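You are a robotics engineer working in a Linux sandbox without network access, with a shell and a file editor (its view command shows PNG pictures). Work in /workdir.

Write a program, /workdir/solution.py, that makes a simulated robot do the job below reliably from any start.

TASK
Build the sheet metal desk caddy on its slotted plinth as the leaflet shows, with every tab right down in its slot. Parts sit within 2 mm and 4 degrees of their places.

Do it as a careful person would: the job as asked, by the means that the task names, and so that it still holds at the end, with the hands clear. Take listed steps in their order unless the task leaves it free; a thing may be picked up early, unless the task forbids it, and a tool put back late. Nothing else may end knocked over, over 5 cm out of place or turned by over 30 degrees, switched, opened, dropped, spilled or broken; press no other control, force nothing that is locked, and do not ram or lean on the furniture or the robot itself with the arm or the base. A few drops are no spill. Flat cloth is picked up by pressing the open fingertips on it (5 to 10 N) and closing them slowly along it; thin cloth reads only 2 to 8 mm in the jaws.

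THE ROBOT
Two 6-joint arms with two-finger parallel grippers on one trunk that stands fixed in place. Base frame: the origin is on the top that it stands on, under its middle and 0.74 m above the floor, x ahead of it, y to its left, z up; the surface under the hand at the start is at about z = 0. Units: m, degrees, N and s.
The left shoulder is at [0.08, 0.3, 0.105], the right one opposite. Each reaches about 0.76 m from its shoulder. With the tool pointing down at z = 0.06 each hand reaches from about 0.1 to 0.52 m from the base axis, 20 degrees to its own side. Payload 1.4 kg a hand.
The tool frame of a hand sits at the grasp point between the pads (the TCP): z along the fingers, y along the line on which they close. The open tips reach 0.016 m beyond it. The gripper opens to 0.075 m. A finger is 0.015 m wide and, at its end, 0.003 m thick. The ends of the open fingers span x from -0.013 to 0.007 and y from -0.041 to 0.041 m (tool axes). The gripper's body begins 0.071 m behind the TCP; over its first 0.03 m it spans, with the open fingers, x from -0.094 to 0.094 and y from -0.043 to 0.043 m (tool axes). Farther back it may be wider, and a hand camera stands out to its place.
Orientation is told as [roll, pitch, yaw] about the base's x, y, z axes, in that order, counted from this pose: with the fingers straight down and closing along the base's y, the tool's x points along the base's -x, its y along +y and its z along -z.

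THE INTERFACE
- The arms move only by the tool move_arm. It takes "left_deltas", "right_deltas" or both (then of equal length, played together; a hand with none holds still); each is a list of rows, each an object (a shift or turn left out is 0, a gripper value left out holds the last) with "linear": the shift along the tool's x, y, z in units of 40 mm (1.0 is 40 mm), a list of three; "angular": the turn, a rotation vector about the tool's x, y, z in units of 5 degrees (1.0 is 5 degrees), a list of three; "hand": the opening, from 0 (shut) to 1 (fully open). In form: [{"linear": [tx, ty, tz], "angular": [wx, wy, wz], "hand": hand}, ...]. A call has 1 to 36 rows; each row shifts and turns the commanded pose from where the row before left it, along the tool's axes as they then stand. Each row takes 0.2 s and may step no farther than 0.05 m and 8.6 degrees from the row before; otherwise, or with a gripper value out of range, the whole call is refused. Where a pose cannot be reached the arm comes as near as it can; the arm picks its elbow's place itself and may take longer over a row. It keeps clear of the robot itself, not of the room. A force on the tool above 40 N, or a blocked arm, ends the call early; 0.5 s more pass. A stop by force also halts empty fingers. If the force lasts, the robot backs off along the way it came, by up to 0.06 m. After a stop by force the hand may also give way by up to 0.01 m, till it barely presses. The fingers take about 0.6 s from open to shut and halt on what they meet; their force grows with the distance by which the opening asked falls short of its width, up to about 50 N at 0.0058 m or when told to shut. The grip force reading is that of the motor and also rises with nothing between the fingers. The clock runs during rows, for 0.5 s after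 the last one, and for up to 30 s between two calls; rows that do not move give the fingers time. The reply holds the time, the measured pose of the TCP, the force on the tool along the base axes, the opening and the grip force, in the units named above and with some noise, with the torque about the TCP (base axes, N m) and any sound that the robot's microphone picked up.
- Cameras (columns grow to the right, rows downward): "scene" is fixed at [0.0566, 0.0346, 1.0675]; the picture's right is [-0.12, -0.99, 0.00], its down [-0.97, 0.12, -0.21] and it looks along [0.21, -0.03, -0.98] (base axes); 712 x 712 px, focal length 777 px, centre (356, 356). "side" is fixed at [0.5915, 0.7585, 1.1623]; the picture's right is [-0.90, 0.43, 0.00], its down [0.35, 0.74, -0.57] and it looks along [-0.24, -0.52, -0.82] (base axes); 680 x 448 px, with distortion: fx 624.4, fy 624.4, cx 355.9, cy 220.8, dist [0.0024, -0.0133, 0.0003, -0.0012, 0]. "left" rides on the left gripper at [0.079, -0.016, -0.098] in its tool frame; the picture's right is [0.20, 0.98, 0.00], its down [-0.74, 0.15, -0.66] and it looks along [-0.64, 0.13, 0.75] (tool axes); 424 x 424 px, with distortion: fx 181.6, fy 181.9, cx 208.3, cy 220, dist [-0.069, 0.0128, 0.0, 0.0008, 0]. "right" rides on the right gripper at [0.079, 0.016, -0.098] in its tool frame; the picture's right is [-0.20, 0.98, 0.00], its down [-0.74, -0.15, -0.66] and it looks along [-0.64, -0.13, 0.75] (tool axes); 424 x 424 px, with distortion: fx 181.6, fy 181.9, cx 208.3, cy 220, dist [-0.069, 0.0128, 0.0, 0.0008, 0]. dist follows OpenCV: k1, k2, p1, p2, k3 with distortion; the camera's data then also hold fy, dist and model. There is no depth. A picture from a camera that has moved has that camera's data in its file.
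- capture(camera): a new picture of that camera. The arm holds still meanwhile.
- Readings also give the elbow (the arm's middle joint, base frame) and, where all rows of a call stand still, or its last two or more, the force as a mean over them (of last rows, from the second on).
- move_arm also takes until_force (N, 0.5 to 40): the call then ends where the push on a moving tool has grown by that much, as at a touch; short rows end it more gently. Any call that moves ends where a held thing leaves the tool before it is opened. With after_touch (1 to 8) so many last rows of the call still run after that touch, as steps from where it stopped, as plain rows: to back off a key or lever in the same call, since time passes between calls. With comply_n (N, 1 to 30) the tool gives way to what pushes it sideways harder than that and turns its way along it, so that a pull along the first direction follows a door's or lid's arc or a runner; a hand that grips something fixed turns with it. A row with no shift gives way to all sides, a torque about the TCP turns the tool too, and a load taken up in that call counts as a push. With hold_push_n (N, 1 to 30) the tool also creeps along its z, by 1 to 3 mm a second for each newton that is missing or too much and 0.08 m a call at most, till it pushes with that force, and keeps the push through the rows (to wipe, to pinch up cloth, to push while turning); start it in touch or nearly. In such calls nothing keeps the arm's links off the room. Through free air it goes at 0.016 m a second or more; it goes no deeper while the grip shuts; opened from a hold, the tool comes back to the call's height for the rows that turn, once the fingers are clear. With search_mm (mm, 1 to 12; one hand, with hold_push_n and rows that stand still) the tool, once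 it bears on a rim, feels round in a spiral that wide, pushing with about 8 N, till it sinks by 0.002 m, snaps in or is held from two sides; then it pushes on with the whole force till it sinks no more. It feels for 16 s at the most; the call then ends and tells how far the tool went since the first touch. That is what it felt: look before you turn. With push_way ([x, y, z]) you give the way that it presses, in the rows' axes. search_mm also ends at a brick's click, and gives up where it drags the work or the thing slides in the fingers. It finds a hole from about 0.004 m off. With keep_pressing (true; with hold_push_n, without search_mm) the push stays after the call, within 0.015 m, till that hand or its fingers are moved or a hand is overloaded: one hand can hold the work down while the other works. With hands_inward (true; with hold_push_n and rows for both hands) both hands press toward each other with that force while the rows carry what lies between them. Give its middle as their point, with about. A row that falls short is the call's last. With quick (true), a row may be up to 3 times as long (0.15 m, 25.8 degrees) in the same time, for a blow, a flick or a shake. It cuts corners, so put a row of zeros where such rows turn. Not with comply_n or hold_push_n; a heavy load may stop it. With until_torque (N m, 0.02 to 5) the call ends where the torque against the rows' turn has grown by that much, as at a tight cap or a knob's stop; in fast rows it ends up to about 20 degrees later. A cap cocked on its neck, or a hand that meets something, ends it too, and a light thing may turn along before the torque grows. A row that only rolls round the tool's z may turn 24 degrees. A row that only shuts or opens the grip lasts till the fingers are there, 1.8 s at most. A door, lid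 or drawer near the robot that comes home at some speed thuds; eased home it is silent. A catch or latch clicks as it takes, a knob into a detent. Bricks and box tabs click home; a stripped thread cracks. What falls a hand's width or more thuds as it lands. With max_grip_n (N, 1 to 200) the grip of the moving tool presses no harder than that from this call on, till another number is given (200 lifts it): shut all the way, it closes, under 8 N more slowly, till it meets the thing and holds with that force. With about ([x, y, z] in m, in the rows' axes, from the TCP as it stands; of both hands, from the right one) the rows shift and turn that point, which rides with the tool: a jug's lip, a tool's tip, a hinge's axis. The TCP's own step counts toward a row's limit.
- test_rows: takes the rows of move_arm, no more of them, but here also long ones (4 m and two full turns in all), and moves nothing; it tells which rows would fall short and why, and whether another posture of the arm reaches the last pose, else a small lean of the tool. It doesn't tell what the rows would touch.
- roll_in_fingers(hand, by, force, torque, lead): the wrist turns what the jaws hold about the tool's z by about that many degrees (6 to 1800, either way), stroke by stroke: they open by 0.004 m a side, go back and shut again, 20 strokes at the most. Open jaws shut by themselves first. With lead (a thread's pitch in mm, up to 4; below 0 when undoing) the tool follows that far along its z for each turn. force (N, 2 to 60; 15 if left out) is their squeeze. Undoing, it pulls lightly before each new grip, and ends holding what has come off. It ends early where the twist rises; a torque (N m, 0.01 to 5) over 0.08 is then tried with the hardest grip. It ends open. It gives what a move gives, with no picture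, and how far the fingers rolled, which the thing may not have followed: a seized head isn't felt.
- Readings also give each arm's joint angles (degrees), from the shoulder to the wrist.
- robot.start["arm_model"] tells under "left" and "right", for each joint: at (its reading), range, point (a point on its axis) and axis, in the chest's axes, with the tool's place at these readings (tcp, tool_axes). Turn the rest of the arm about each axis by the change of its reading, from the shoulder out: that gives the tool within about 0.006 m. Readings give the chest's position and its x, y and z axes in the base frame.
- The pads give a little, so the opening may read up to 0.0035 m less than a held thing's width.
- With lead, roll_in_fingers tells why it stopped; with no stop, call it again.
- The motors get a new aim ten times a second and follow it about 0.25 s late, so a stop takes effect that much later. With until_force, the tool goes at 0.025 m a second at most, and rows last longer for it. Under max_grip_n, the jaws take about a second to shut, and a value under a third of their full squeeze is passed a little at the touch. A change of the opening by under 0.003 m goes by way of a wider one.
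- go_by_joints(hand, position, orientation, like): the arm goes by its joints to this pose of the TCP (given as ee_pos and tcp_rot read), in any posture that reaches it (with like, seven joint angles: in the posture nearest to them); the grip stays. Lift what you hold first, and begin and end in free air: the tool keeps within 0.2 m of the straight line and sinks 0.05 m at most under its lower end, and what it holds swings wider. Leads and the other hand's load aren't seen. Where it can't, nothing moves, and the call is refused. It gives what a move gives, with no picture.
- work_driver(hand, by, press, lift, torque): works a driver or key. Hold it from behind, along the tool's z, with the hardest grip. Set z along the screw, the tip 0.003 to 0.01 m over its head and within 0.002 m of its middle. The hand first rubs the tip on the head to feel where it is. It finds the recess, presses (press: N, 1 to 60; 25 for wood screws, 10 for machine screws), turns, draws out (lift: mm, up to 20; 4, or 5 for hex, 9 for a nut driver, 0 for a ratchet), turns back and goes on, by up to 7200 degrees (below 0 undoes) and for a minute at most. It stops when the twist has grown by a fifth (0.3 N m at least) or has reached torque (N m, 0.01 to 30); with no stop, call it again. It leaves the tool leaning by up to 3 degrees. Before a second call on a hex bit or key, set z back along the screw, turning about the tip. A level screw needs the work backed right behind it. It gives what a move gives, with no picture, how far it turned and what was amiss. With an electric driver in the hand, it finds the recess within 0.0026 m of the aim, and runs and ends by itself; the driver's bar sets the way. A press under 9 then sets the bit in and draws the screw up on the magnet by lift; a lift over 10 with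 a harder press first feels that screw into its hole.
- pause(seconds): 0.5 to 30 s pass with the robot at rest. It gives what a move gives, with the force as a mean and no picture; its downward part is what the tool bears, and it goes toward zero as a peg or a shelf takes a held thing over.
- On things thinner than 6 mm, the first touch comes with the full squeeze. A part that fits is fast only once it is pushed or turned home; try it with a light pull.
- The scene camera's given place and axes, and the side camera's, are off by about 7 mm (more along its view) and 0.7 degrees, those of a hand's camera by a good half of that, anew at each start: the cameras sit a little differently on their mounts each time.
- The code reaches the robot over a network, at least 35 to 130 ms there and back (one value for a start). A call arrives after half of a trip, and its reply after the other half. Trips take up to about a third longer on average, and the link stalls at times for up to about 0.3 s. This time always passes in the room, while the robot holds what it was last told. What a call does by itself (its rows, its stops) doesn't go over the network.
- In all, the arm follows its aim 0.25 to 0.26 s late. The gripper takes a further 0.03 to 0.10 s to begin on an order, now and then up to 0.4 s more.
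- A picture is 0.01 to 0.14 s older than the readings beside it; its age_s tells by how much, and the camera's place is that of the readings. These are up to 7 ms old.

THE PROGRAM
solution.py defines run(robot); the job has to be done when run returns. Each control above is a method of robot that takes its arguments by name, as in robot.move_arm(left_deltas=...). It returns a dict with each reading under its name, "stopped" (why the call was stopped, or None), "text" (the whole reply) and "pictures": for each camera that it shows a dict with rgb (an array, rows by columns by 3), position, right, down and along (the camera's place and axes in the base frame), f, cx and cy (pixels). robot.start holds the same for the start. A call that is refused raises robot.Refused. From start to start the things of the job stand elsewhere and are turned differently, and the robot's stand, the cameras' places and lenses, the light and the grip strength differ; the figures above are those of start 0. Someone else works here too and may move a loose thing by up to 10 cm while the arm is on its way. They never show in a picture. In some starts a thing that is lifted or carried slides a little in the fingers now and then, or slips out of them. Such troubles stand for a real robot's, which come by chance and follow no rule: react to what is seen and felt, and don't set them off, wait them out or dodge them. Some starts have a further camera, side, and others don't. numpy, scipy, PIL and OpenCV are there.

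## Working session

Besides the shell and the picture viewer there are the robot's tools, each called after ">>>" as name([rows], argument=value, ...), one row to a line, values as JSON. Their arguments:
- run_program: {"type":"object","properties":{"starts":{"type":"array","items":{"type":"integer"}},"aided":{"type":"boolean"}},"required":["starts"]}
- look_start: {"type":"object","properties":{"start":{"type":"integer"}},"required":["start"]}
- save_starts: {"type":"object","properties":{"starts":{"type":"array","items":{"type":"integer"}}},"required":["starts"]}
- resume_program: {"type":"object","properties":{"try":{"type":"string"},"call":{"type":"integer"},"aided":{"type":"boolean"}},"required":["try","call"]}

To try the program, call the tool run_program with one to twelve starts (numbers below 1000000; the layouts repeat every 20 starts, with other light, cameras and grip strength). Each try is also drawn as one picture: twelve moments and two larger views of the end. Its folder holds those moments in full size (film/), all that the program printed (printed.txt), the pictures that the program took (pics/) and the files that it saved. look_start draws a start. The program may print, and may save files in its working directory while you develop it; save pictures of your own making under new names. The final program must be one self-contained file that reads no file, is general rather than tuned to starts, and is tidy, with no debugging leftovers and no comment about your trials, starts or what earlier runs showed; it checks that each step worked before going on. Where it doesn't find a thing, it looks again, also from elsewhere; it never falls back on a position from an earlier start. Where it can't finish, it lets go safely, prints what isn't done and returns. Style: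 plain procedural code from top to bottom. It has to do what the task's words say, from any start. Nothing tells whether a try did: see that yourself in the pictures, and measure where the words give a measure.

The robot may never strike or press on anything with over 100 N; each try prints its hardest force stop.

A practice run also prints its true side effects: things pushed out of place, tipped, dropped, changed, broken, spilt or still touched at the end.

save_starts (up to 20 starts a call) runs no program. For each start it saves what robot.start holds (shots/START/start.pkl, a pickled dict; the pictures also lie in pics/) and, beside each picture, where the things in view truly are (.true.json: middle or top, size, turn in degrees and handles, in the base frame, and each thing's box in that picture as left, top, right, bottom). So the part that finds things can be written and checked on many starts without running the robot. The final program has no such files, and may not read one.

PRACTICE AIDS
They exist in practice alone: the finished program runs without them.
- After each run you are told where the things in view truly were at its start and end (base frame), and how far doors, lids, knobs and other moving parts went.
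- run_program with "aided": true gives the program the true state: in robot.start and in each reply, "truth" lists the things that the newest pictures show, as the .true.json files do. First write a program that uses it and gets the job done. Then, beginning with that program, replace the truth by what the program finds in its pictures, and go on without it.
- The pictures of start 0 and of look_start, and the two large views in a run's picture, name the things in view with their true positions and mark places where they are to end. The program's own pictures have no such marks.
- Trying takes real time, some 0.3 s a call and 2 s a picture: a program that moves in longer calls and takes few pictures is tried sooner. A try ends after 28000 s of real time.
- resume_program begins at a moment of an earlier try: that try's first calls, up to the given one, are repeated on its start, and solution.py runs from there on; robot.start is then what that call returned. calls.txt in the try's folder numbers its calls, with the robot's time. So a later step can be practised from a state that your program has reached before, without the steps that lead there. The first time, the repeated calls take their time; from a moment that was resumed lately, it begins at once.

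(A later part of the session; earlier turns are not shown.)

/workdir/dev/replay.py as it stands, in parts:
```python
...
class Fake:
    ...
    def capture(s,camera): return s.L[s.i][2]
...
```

>>> resume_program(try="023_start71", call=74, aided=true)

```text
start 71: the program ran to its end; ended at 120 s after 3 calls; force stops 0; side effects: dc notes is still touched; picture: runs/025_start71/film.png
truly, at the start (base frame, m): slotted plinth middle [0.26, 0.015, 0.009], turned -26.0 degrees; tall letter pocket middle [0.41, 0.375, 0.047], turned -110.0 degrees; note pocket middle [0.468, -0.236, 0.029], turned -123.0 degrees; tall pen tube middle [0.141, -0.182, 0.049], turned 124.0 degrees; middle pen tube middle [0.357, 0.201, 0.039], turned 5.0 degrees; short pen tube middle [0.269, -0.148, 0.029], turned 81.0 degrees; clip well middle [0.293, 0.192, 0.016], turned 18.0 degrees; ticket pocket middle [0.285, -0.396, 0.023], turned 173.0 degrees; leaflet middle [0.542, 0.069, 0.133], turned -86.0 degrees
truly, at the end (base frame, m): slotted plinth middle [0.26, 0.015, 0.009], turned -26.0 degrees; tall letter pocket middle [0.219, 0.064, 0.057], turned -26.0 degrees; note pocket middle [0.173, 0.016, 0.051], turned -27.0 degrees; tall pen tube middle [0.141, -0.182, 0.049], turned 124.0 degrees; middle pen tube middle [0.357, 0.201, 0.039], turned 5.0 degrees; short pen tube middle [0.269, -0.148, 0.029], turned 81.0 degrees; clip well middle [0.293, 0.192, 0.016], turned 18.0 degrees; ticket pocket middle [0.285, -0.396, 0.023], turned 173.0 degrees; leaflet middle [0.542, 0.069, 0.133], turned -86.0 degrees
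{'stopped': None, 'clock': 120.2, 'right_ee_pos': [0.2086, 0.0082, 0.0917], 'right_tcp_rot': [4.9, -12.6, 151.0], 'right_ft_force': [-5.0, -2.1, 3.7], 'right_moment': [0.23, 0.48, -0.08], 'right_grip_width': 0.0012, 'right_grip_force': 57.2, 'right_joint angles': [65.3, 20.0, 0.0, 87.5, 76.6, 77.1, -86.7], 'right_elbow': [0.1083, -0.2027, 0.3525], "right joints allow a turn about the tool's z of": [210.0, -20.0]}
[('slotted plinth', None), ('tall letter pocket', None), ('note pocket', None), ('tall pen tube', None), ('middle pen tube', None), ('short pen tube', None), ('clip well', None), ('ticket pocket', None), ('leaflet', None)]
```

>>> resume_program(try="023_start71", call=75, aided=true)

```text
start 71: the program ran to its end; ended at 122 s after 3 calls; force stops 0; side effects: dc notes is still touched; picture: runs/026_start71/film.png
truly, at the start (base frame, m): slotted plinth middle [0.26, 0.015, 0.009], turned -26.0 degrees; tall letter pocket middle [0.41, 0.375, 0.047], turned -110.0 degrees; note pocket middle [0.468, -0.236, 0.029], turned -123.0 degrees; tall pen tube middle [0.141, -0.182, 0.049], turned 124.0 degrees; middle pen tube middle [0.357, 0.201, 0.039], turned 5.0 degrees; short pen tube middle [0.269, -0.148, 0.029], turned 81.0 degrees; clip well middle [0.293, 0.192, 0.016], turned 18.0 degrees; ticket pocket middle [0.285, -0.396, 0.023], turned 173.0 degrees; leaflet middle [0.542, 0.069, 0.133], turned -86.0 degrees
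truly, at the end (base frame, m): slotted plinth middle [0.26, 0.015, 0.009], turned -26.0 degrees; tall letter pocket middle [0.219, 0.064, 0.057], turned -26.0 degrees; note pocket middle [0.177, 0.015, 0.048], turned -26.0 degrees; tall pen tube middle [0.141, -0.182, 0.049], turned 124.0 degrees; middle pen tube middle [0.357, 0.201, 0.039], turned 5.0 degrees; short pen tube middle [0.269, -0.148, 0.029], turned 81.0 degrees; clip well middle [0.293, 0.192, 0.016], turned 18.0 degrees; ticket pocket middle [0.285, -0.396, 0.023], turned 173.0 degrees; leaflet middle [0.542, 0.069, 0.133], turned -86.0 degrees
{'stopped': None, 'clock': 121.3, 'right_ee_pos': [0.2166, 0.0065, 0.0864], 'right_tcp_rot': [4.9, -11.0, 151.7], 'right_ft_force': [-5.5, 2.0, 7.6], 'right_moment': [0.26, 0.55, -0.06], 'right_grip_width': 0.0011, 'right_grip_force': 57.2, 'right_joint angles': [64.7, 20.7, 0.0, 87.9, 75.9, 78.8, -87.9], 'right_elbow': [0.1103, -0.2007, 0.3515], "right joints allow a turn about the tool's z of": [220.0, -20.0]}
[('slotted plinth', None), ('tall letter pocket', None), ('note pocket', None), ('tall pen tube', None), ('middle pen tube', None), ('short pen tube', None), ('clip well', None), ('ticket pocket', None), ('leaflet', None)]
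```

```bash
cd /workdir; cp /tmp/final_023.py solution.py; ls runs | tail -5
```

```text
023_start75
023_start76
024_start71
025_start71
026_start71
```

```bash
cd /workdir; cat > solution.py <<'E'
def run(robot):
    s=robot.start
    print({k:v for k,v in s.items() if k.startswith('right') or k in('stopped','clock')})
    for cam in ('right','scene','side'):
        r=robot.capture(camera=cam)
E
```

```text
(no output)
```

>>> resume_program(try="023_start71", call=77, aided=true)

```text
start 71: the program ran to its end; ended at 125 s after 3 calls; force stops 0; side effects: dc notes is still touched; picture: runs/027_start71/film.png
truly, at the start (base frame, m): slotted plinth middle [0.26, 0.015, 0.009], turned -26.0 degrees; tall letter pocket middle [0.41, 0.375, 0.047], turned -110.0 degrees; note pocket middle [0.468, -0.236, 0.029], turned -123.0 degrees; tall pen tube middle [0.141, -0.182, 0.049], turned 124.0 degrees; middle pen tube middle [0.357, 0.201, 0.039], turned 5.0 degrees; short pen tube middle [0.269, -0.148, 0.029], turned 81.0 degrees; clip well middle [0.293, 0.192, 0.016], turned 18.0 degrees; ticket pocket middle [0.285, -0.396, 0.023], turned 173.0 degrees; leaflet middle [0.542, 0.069, 0.133], turned -86.0 degrees
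truly, at the end (base frame, m): slotted plinth middle [0.267, 0.012, 0.009], turned -24.0 degrees; tall letter pocket middle [0.225, 0.06, 0.057], turned -24.0 degrees; note pocket middle [0.184, 0.013, 0.054], turned -26.0 degrees; tall pen tube middle [0.141, -0.182, 0.049], turned 124.0 degrees; middle pen tube middle [0.357, 0.201, 0.039], turned 5.0 degrees; short pen tube middle [0.269, -0.148, 0.029], turned 81.0 degrees; clip well middle [0.293, 0.192, 0.016], turned 18.0 degrees; ticket pocket middle [0.285, -0.396, 0.023], turned 173.0 degrees; leaflet middle [0.542, 0.069, 0.133], turned -86.0 degrees
{'stopped': None, 'clock': 125.0, 'right_ee_pos': [0.2226, 0.0045, 0.0935], 'right_tcp_rot': [5.5, -9.0, 151.7], 'right_ft_force': [-5.2, -0.2, 0.2], 'right_moment': [0.17, 0.43, -0.13], 'right_grip_width': 0.001, 'right_grip_force': 57.2, 'right_joint angles': [64.7, 21.4, 0.0, 85.4, 78.2, 80.7, -87.8], 'right_elbow': [0.1123, -0.1977, 0.3505], "right joints allow a turn about the tool's z of": [210.0, -20.0]}
```

>>> resume_program(try="023_start71", call=78, aided=true)

```text
start 71: the program ran to its end; ended at 134 s after 3 calls; force stops 0; side effects: dc notes is still touched; picture: runs/028_start71/film.png
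truly, at the start (base frame, m): slotted plinth middle [0.26, 0.015, 0.009], turned -26.0 degrees; tall letter pocket middle [0.41, 0.375, 0.047], turned -110.0 degrees; note pocket middle [0.468, -0.236, 0.029], turned -123.0 degrees; tall pen tube middle [0.141, -0.182, 0.049], turned 124.0 degrees; middle pen tube middle [0.357, 0.201, 0.039], turned 5.0 degrees; short pen tube middle [0.269, -0.148, 0.029], turned 81.0 degrees; clip well middle [0.293, 0.192, 0.016], turned 18.0 degrees; ticket pocket middle [0.285, -0.396, 0.023], turned 173.0 degrees; leaflet middle [0.542, 0.069, 0.133], turned -86.0 degrees
truly, at the end (base frame, m): slotted plinth middle [0.265, 0.013, 0.009], turned -24.0 degrees; tall letter pocket middle [0.223, 0.061, 0.057], turned -24.0 degrees; note pocket middle [0.324, -0.24, 0.064], turned 162.0 degrees; tall pen tube middle [0.141, -0.182, 0.049], turned 124.0 degrees; middle pen tube middle [0.357, 0.201, 0.039], turned 5.0 degrees; short pen tube middle [0.269, -0.148, 0.029], turned 81.0 degrees; clip well middle [0.293, 0.192, 0.016], turned 18.0 degrees; ticket pocket middle [0.285, -0.396, 0.023], turned 173.0 degrees; leaflet middle [0.542, 0.069, 0.133], turned -86.0 degrees
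{'stopped': None, 'clock': 134.0, 'right_ee_pos': [0.2989, -0.2462, 0.106], 'right_tcp_rot': [-21.7, -9.9, -11.9], 'right_ft_force': [0.6, 0.5, -0.3], 'right_moment': [-0.02, 0.03, 0.02], 'right_grip_width': 0.001, 'right_grip_force': 57.2, 'right_joint angles': [22.4, 5.5, 0.0, 104.7, 74.5, 113.3, 37.2], 'right_elbow': [0.1043, -0.2857, 0.3675], "right joints allow a turn about the tool's z of": [80.0, -170.0]}
```

>>> resume_program(try="023_start71", call=71, aided=true)

```text
start 71: the program ran to its end; ended at 111 s after 3 calls; force stops 0; side effects: dc notes is still touched; picture: runs/029_start71/film.png
truly, at the start (base frame, m): slotted plinth middle [0.26, 0.015, 0.009], turned -26.0 degrees; tall letter pocket middle [0.41, 0.375, 0.047], turned -110.0 degrees; note pocket middle [0.468, -0.236, 0.029], turned -123.0 degrees; tall pen tube middle [0.141, -0.182, 0.049], turned 124.0 degrees; middle pen tube middle [0.357, 0.201, 0.039], turned 5.0 degrees; short pen tube middle [0.269, -0.148, 0.029], turned 81.0 degrees; clip well middle [0.293, 0.192, 0.016], turned 18.0 degrees; ticket pocket middle [0.285, -0.396, 0.023], turned 173.0 degrees; leaflet middle [0.542, 0.069, 0.133], turned -86.0 degrees
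truly, at the end (base frame, m): slotted plinth middle [0.26, 0.015, 0.009], turned -26.0 degrees; tall letter pocket middle [0.219, 0.064, 0.057], turned -26.0 degrees; note pocket middle [0.468, -0.235, 0.05], turned -124.0 degrees; tall pen tube middle [0.141, -0.182, 0.049], turned 124.0 degrees; middle pen tube middle [0.357, 0.201, 0.039], turned 5.0 degrees; short pen tube middle [0.269, -0.148, 0.029], turned 81.0 degrees; clip well middle [0.293, 0.192, 0.016], turned 18.0 degrees; ticket pocket middle [0.285, -0.396, 0.023], turned 173.0 degrees; leaflet middle [0.542, 0.069, 0.133], turned -86.0 degrees
{'stopped': None, 'clock': 110.4, 'right_ee_pos': [0.472, -0.266, 0.0691], 'right_tcp_rot': [4.5, -4.5, 55.2], 'right_ft_force': [-3.0, -0.4, -1.6], 'right_moment': [-0.02, -0.03, -0.01], 'right_grip_width': 0.0012, 'right_grip_force': 57.2, 'right_joint angles': [6.7, 40.6, 0.0, 61.8, 78.1, 83.6, -48.7], 'right_elbow': [0.2523, -0.2807, 0.3055], "right joints allow a turn about the tool's z of": [170.0, -70.0]}
```

```bash
cd /workdir; cp /tmp/final_023.py solution.py; ls runs/02[6-9]*/pics; cat src/a_geo.py | sed -n 130,238p
```

```text
runs/026_start71/pics:
095_right.json
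095_right.png
096_scene.json
096_scene.png
097_side.json
097_side.png

runs/027_start71/pics:
097_right.json
097_right.png
098_scene.json
098_scene.png
099_side.json
099_side.png

runs/028_start71/pics:
100_right.json
100_right.png
101_scene.json
101_scene.png
102_side.json
102_side.png

runs/029_start71/pics:
089_right.json
089_right.png
090_scene.json
090_scene.png
091_side.json
091_side.png
}


def tabs_of(design):
    """Each tab's middle, the direction along its wall and the wall's outward normal."""
    w, d, _ = design["size"]
    side_y = 8 - d / 2 if design["open"] else 0
    spots = {"l": ((1 - w / 2, side_y), (-1, 0)), "r": ((w / 2 - 1, side_y), (1, 0)),
             "b": ((0, d / 2 - 1), (0, 1)), "f": ((0, 1 - d / 2), (0, -1))}
    return [(np.array([*p, 0.0]), np.array([-n[1], n[0], 0.0]), np.array([*n, 0.0]))
            for p, n in (spots[k] for k in design["tabs"])]


def edge(a, b, face1, face2, kind=0, pitch=2.0):
    """Rows of (point, tangent, the two faces' normals, kind) along an edge given in millimetres."""
    a, b = np.array(a, float), np.array(b, float)
    n = max(1, round(norm(b - a) / pitch))
    return [np.r_[(a + (b - a) * (i + 0.5) / n) * MM, unit(b - a), face1, face2, kind] for i in range(n)]


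def resting_poses(blocks, alike):
    """The ways in which a part can lie on a level top at z = 0, the upright one first."""
    volumes = np.ptp(blocks, axis=1).prod(1)
    middle = volumes @ blocks.mean(1) / volumes.sum()
    faces = ConvexHull(blocks.reshape(-1, 3)).equations
    poses = []
    for *normal, offset in faces[np.argsort(faces[:, 2])]:
        normal = np.array(normal)
        foot = middle - normal * (normal @ middle + offset)
        inside = faces[faces[:, :3] @ normal < 0.9999] @ np.r_[foot, 1]
        if inside.max() < -0.02 * MM and all((alike[:, :3, :3] @ normal @ -T[2, :3]).max() < 0.98 for T in poses):
            R = Rotation.align_vectors([[0, 0, -1]], [normal])[0].as_matrix()
            poses.append(frame(R, np.r_[-(R @ middle)[:2] * (len(poses) > 0), -offset]))
    return poses


def part_model(design):
    """A part's solids, edges, bends and the turns that leave it alike; its origin lies in the middle of its lower rim."""
    w, d, h = design["size"]
    x, y = w / 2, d / 2
    up, ex, ey = np.eye(3)[2], np.eye(3)[0], np.eye(3)[1]
    front = -y if design["open"] else BEND - y
    walls = [(np.array([s * x, front, 0]), np.array([s * x, y - BEND, 0]), s * ex) for s in (-1, 1)]
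    walls += [(np.array([BEND - x, s * y, 0]), np.array([x - BEND, s * y, 0]), s * ey)
              for s in ((1,) if design["open"] else (1, -1))]
    corners = [(sx, sy) for sx in (-1, 1) for sy in ((1,) if design["open"] else (1, -1))]
    tabs = tabs_of(design)
    blocks, edges = [], []
    for a, b, n in walls:
        ends = np.array([a, b, a - 2 * n, b - 2 * n])
        low, high = ends.min(0), ends.max(0)
        blocks.append(block(low[0], high[0], low[1], high[1], 0, h))
        for inset, face in ((0, n), (2, -n)):
            edges += edge(a - inset * n + h * up, b - inset * n + h * up, face, up)
            edges += [e for e in edge(a - inset * n, b - inset * n, face, -up)
                      if all(norm(e[:3] / MM - p) > 7.5 for p, _, _ in tabs)]
            if design["open"] and n[0]:
                edges += edge(a - inset * n + up, a - inset * n + (h - 1) * up, face, -ey)
    for sx, sy in corners:
        blocks.append(block(*sorted((sx * (x - BEND), sx * (x - 0.8))), *sorted((sy * (y - BEND), sy * (y - 0.8))), 0, h))
    for p, t, n in tabs:
        ends = np.array([p - 5.5 * t - n, p + 5.5 * t + n])
        low, high = ends.min(0), ends.max(0)
        blocks.append(block(low[0], high[0], low[1], high[1], -8, 0))
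        for s in (-1, 1):
            edges += edge(p + s * n - 4 * t - 8 * up, p + s * n + 4 * t - 8 * up, s * n, -up, pitch=1.4)
            for k in (-1, 1):
                edges += edge(p + s * n + 6 * k * t - 1.5 * up, p + s * n + 6 * k * t - 5 * up, s * n, k * t)
    blocks = np.array(blocks)
    rim = [a - n + (b - a) * s for a, b, n in walls for s in np.linspace(-0.03, 1.03, 2 + int(norm(b - a) / 5))]
    cloud = np.array([p + z * up for p in rim for z in np.linspace(0, h, 2 + h // 15)]) * MM
    turns = 1 if design["open"] else 4 if w == d else 2
    alike = turn(2, np.arange(turns) * 2 * np.pi / turns)
    return dict(design, blocks=blocks, planes=planes_of(blocks), edges=np.array(edges), cloud=cloud,
                bends=[(np.array([sx * (x - BEND), sy * (y - BEND), 0]) * MM, sx, sy) for sx, sy in corners],
                height=h * MM, hull=block(-x, x, -y, y, -8, h), middle=(h * MM - TAB) / 2 * up,
                tips=np.array([p + k * 4.5 * t - 8 * up for p, t, _ in tabs for k in (-1, 1)]) * MM,
                seat=shift(*np.array(design["place"]) * MM),
                turns=turns, alike=alike, walls=walls, rests=resting_poses(blocks, alike))


def plinth_model():
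    """The plinth's slots and outline; its origin lies in the middle of its top."""
    up, ex = np.eye(3)[2], np.eye(3)[0]
    slots, edges = [], []
    for design in DESIGN.values():
        for p, t, n in tabs_of(design):
            p = p + [*design["place"], 0]
            slots.append(np.array([p + 6.5 * a * t + 1.5 * b * n for a, b in ((-1, -1), (-1, 1), (1, 1), (1, -1))]) * MM)
            for s in (-1, 1):
                edges += edge(p + s * 1.5 * n - 5 * t, p + s * 1.5 * n + 5 * t, up, -s * n, kind=1, pitch=3.3)
                edges += edge(p + s * 6.5 * t - 0.5 * n, p + s * 6.5 * t + 0.5 * n, up, -s * t, kind=1)
    for s in (-1, 1):
        edges += edge((110 * s, -54, 0), (110 * s, 54, 0), up, s * ex, kind=2, pitch=5)
    blocks = block(-110, 110, -58, 58, -18, -0.2)[None]
    cloud = np.array(list(itertools.product(np.linspace(-110, 110, 12), np.linspace(-60, 60, 7), [0.0]))) * MM
    return dict(blocks=blocks, planes=planes_of(blocks), edges=np.array(edges), bends=[], hue=None,
                slots=np.array(slots), cloud=cloud, hull=block(-110, 110, -61, 61, -18, 0))


MODEL = {name: part_model(design) for name, design in DESIGN.items()}
MODEL[PLINTH] = plinth_model()

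# The leaflet leans back from its lower edge, whose middle is its origin; its stand lies behind it.
LEAFLET_FACE = turn(1, 28 * DEG)
LEAFLET = np.array([apply(LEAFLET_FACE, block(-10, 10, -220, 220, 0, 308)), block(-20, 195, -220, 220, 0, 14),
                    block(100, 195, -175, 175, 0, 185)])
```

```bash
cd /workdir; sed -n 1,130p src/a_geo.py; cat src/b_arm.py
```

```text
"""Builds the sheet metal desk caddy: seven parts, in the leaflet's order, tabs into slots.

The scene camera finds the things roughly. The hand cameras fit the parts' and the plinth's
edges exactly, so each part is steered onto its slots by sight and then felt home.
"""
import contextlib
import functools
import itertools

import cv2
import numpy as np
from scipy.optimize import least_squares
from scipy.sparse.csgraph import dijkstra
from scipy.spatial import ConvexHull
from scipy.spatial.distance import cdist
from scipy.spatial.transform import Rotation

MM = 0.001
DEG = np.pi / 180
HANDS = ("left", "right")


# ---------------------------------------------------------------- poses

def shift(x=0.0, y=0.0, z=0.0):
    T = np.eye(4)
    T[:3, 3] = x, y, z
    return T


def turn(axis, angle):
    """Turn about axis 0, 1 or 2; an array of angles gives a stack of poses."""
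    angle = np.asarray(angle, float)
    T = np.zeros(angle.shape + (4, 4))
    i, j = (axis + 1) % 3, (axis + 2) % 3
    T[..., 3, 3] = T[..., axis, axis] = 1
    T[..., i, i] = T[..., j, j] = np.cos(angle)
    T[..., j, i] = np.sin(angle)
    T[..., i, j] = -np.sin(angle)
    return T


def frame(R, p):
    T = np.eye(4)
    T[:3, :3], T[:3, 3] = R, p
    return T


def inv(T):
    return np.linalg.inv(T)


def twist(v):
    """The pose of a six-vector: shift, then rotation vector."""
    return frame(cv2.Rodrigues(np.array(v[3:], float))[0], v[:3])


def untwist(T):
    return np.r_[T[:3, 3], Rotation.from_matrix(T[:3, :3]).as_rotvec()]


def apply(T, points):
    return points @ np.swapaxes(T[..., :3, :3], -1, -2) + T[..., None, :3, 3]


def yaw_of(T):
    return np.arctan2(T[1, 0] - T[0, 1], T[0, 0] + T[1, 1])


def tilt_of(T):
    return np.arccos(np.clip(T[2, 2], -1, 1))


def wrap(angle, period=2 * np.pi):
    return (angle + period / 2) % period - period / 2


def norm(v):
    return np.linalg.norm(v, axis=-1)


def unit(v):
    return v / (norm(v)[..., None] + 1e-12)


# ---------------------------------------------------------------- solids

def block(x0, x1, y0, y1, z0, z1):
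    """Corners of a box given in millimetres."""
    return np.array(list(itertools.product((x0, x1), (y0, y1), (z0, z1))), float) * MM


def planes_of(blocks):
    """Outward face planes (n, 6, 4) of six-faced convex solids given by their corners (n, 8, 3)."""
    faces = blocks[:, [[0, 1, 2, 3], [4, 5, 6, 7], [0, 1, 4, 5], [2, 3, 6, 7], [0, 2, 4, 6], [1, 3, 5, 7]]]
    n = unit(np.cross(faces[:, :, 3] - faces[:, :, 0], faces[:, :, 2] - faces[:, :, 1]))
    n *= np.sign((n * (faces.mean(2) - blocks.mean(1)[:, None])).sum(-1))[..., None]
    return np.concatenate([n, -(faces * n[:, :, None]).sum(-1).max(-1)[..., None]], -1)


def ray_hits(eye, points, planes, start=0.0, end=1.0, grow=0.0):
    """Whether the ray from eye through each point meets a solid between these shares of its length."""
    if not len(planes):
        return np.zeros(len(points), bool)
    outside = planes[..., :3] @ eye + planes[..., 3] - grow
    slope = np.tensordot(points - eye, planes[..., :3], (1, 2))
    t = -outside / np.where(np.abs(slope) < 1e-12, 1e-12, slope)
    enter = np.where(slope <= -1e-12, t, -np.inf).max(-1)
    leave = np.where(slope > -1e-12, t, np.inf).min(-1)
    return (np.maximum(enter, start) < np.minimum(leave, end)).any(-1)


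# ---------------------------------------------------------------- the caddy

TAB = 8 * MM
PLINTH_TOP = 18 * MM
BEND = 3.0
PLINTH = "plinth"

# In the leaflet's order: width, depth and height, the place on the plinth (all in mm),
# the walls that bear a tab, whether the front is open, and the paint's hue (degrees in Cb, Cr).
DESIGN = {
    "tall letter pocket": dict(size=(86, 41, 85), place=(-58, 26.5), aside=(0, 0), tabs="lrb", open=True, hue=-63),
    "note pocket": dict(size=(86, 41, 50), place=(-58, -21.5), aside=(0, -10), tabs="lrb", open=True, hue=None),
    "tall pen tube": dict(size=(32, 32, 90), place=(12, 31), aside=(8, 0), tabs="lrbf", open=False, hue=122),
    "middle pen tube": dict(size=(32, 32, 70), place=(48, 31), aside=(12, 0), tabs="lrbf", open=False, hue=149),
    "short pen tube": dict(size=(32, 32, 50), place=(84, 31), aside=(12, 0), tabs="lrbf", open=False, hue=110),
    "clip well": dict(size=(44, 36, 24), place=(18, -25), aside=(6, -4), tabs="lr", open=False, hue=-23),
    "ticket pocket": dict(size=(50, 31, 38), place=(75, -26.5), aside=(6, -4), tabs="lrb", open=True, hue=-117),
}
# ---------------------------------------------------------------- the arms

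# Joints here: base yaw, shoulder, elbow, wrist pitch, wrist yaw, roll; all zero with the
# upper arm upright and the forearm and the tool pointing ahead.
# The ranges leave out the weak postures, with the arm stretched or the wrist bent far sideways.
LOW = np.array([-138, -88, -62, -88, -68, -118]) * DEG
HIGH = np.array([138, 118, 85, 86, 68, 118]) * DEG
LINKS = [(2, shift()), (1, shift(0.02)), (1, shift(z=0.264)), (1, shift(0.245, 0, 0.06)), (2, shift(0.074)), (0, shift())]
TOOL = shift(0.1663, 0, -0.044) @ turn(1, 90 * DEG)
FINGERS_DOWN = turn(1, np.pi)
FULL_OPENING = 75 * MM
PARK = np.array([0, -28, 5, 72, 0, 0]) * DEG
SHOULDER = {"left": np.array([0.06, 0.3, 0.105]), "right": np.array([0.06, -0.3, 0.105])}
# The arms' foot plates, and the scene camera's pole with its flange.
FITTINGS = np.array([block(15, 105, 190, 410, 0, 25), block(15, 105, -410, -190, 0, 25),
                     block(-60, 60, -60, 60, 0, 30), block(-45, 45, -45, 45, 0, 120), block(-28, 28, -28, 28, 0, 700)])


def link_frames(base, q):
    """The frame after each joint, and the tool's, for joint angles (..., 6)."""
    T, frames = shift(*base), []
    for i, (axis, offset) in enumerate(LINKS):
        T = T @ offset @ turn(axis, q[..., i])
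        frames.append(T)
    return frames + [T @ TOOL]


def tool_at(base, q):
    return link_frames(base, q)[-1]


def joints_for(base, T):
    """Joint angles (..., 6) for tool poses (..., 4, 4), NaN where they are out of reach."""
    wrist = T @ inv(TOOL)
    x, y, z = np.moveaxis(wrist[..., :3, 3] - base, -1, 0)
    yaw = np.arctan2(y, x)
    wrist = turn(2, -yaw) @ wrist
    swing = np.arcsin(np.clip(wrist[..., 1, 0], -1, 1))
    pitch = np.arctan2(-wrist[..., 2, 0], wrist[..., 0, 0])
    out, up = np.hypot(x, y) - 0.02 - 0.074 * np.cos(pitch), z + 0.074 * np.sin(pitch)
    upper, fore = 0.264, np.hypot(0.245, 0.06)
    cosine = (out ** 2 + up ** 2 - upper ** 2 - fore ** 2) / (2 * upper * fore)
    bend = np.arccos(np.where(np.abs(cosine) <= 1, cosine, np.nan))
    shoulder = np.arctan2(out, up) - np.arctan2(fore * np.sin(bend), upper + fore * np.cos(bend))
    elbow = bend - np.arctan2(0.245, 0.06)
    rest = turn(2, -swing) @ turn(1, -pitch) @ wrist
    return np.stack([yaw, shoulder, elbow, pitch - shoulder - elbow, swing,
                     np.arctan2(rest[..., 2, 1], rest[..., 1, 1])], -1)


def arm_balls(base, q):
    """Centres (..., n, 3) and radii of balls that cover an arm from its shoulder to its wrist."""
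    frames = link_frames(base, q)
    spots = [(0, (0, 0, -0.04), 0.06), (1, (0, 0, 0), 0.055), (1, (0, 0, 0.066), 0.045), (1, (0, 0, 0.132), 0.045),
             (1, (0, 0, 0.198), 0.045), (2, (0, 0, 0), 0.06), (2, (0.04, 0, 0.055), 0.055), (2, (0.11, 0, 0.06), 0.045),
             (2, (0.18, 0, 0.06), 0.045), (3, (0, 0, 0), 0.055), (3, (0.074, 0, 0), 0.05), (3, (0.074, 0, 0.06), 0.048)]
    return (np.stack([frames[i][..., :3, :] @ [*p, 1] for i, p, _ in spots], -2), np.array([r for _, _, r in spots]))


def read_tool(reply, hand):
    R = Rotation.from_euler("xyz", reply[hand + "_tcp_rot"], degrees=True).as_matrix()
    return frame(R @ FINGERS_DOWN[:3, :3], reply[hand + "_ee_pos"])


def wedge(z0, x0, y0, z1, x1, y1):
    """Corners of a solid between two level rectangles given in millimetres."""
    return np.array([(x[i], y[j], z) for i in (0, 1) for j in (0, 1) for z, x, y in ((z0, x0, y0), (z1, x1, y1))], float) * MM


FINGER = np.array([wedge(16, (-6, 6), (0, 2.5), -9, (-27, 6), (0, 8)),
                   wedge(-9, (-27, 6), (0, 8), -45, (-62, 6), (2, 24)),
                   wedge(-45, (-62, 6), (2, 24), -72, (-92, 6), (3, 30))])
HAND_BODY = np.array([block(-96, 6, -48, 48, -90, -59), block(-90, -12, -33, 33, -200, -88),
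                      block(62, 102, -37, 37, -127, -82), block(-15, 80, -24, 24, -142, -103)])


def fingers(opening):
    one = FINGER + [0, opening / 2, 0]
    return np.concatenate([one, one * [1, -1, 1]])


def finger_model(opening):
    """The fingers' outline as their own camera sees it."""
    outer = [(6.5, 2.2, 15), (6.5, 7.4, -10), (6.5, 23.6, -52), (6.5, 23.6, -58.5)]
    inner = [(-8.5, 0, 11.5), (-26.5, 0.3, -9.5), (-44.5, 1, -34.5)]
    edges = []
    for side in (-1, 1):
        for line, inward in ((outer, -side), (inner, side)):
            points = (np.array(line) + [0, opening / MM / 2, 0]) * [1, side, 1]
                edges += edge(a, b, [1, 0, 0], [0, inward, 0], kind=1)
        edges += edge((6.5, side * (opening / MM / 2 + 0.6), 15), (6.5, side * (opening / MM / 2 + 1.6), 15),
                      [1, 0, 0], [0, 0, -1], kind=1, pitch=0.25)
    return dict(edges=np.array(edges), planes=NO_SOLIDS, bends=[], hue=None)


NO_SOLIDS = np.zeros((0, 6, 4))
SAME = np.eye(4)
```

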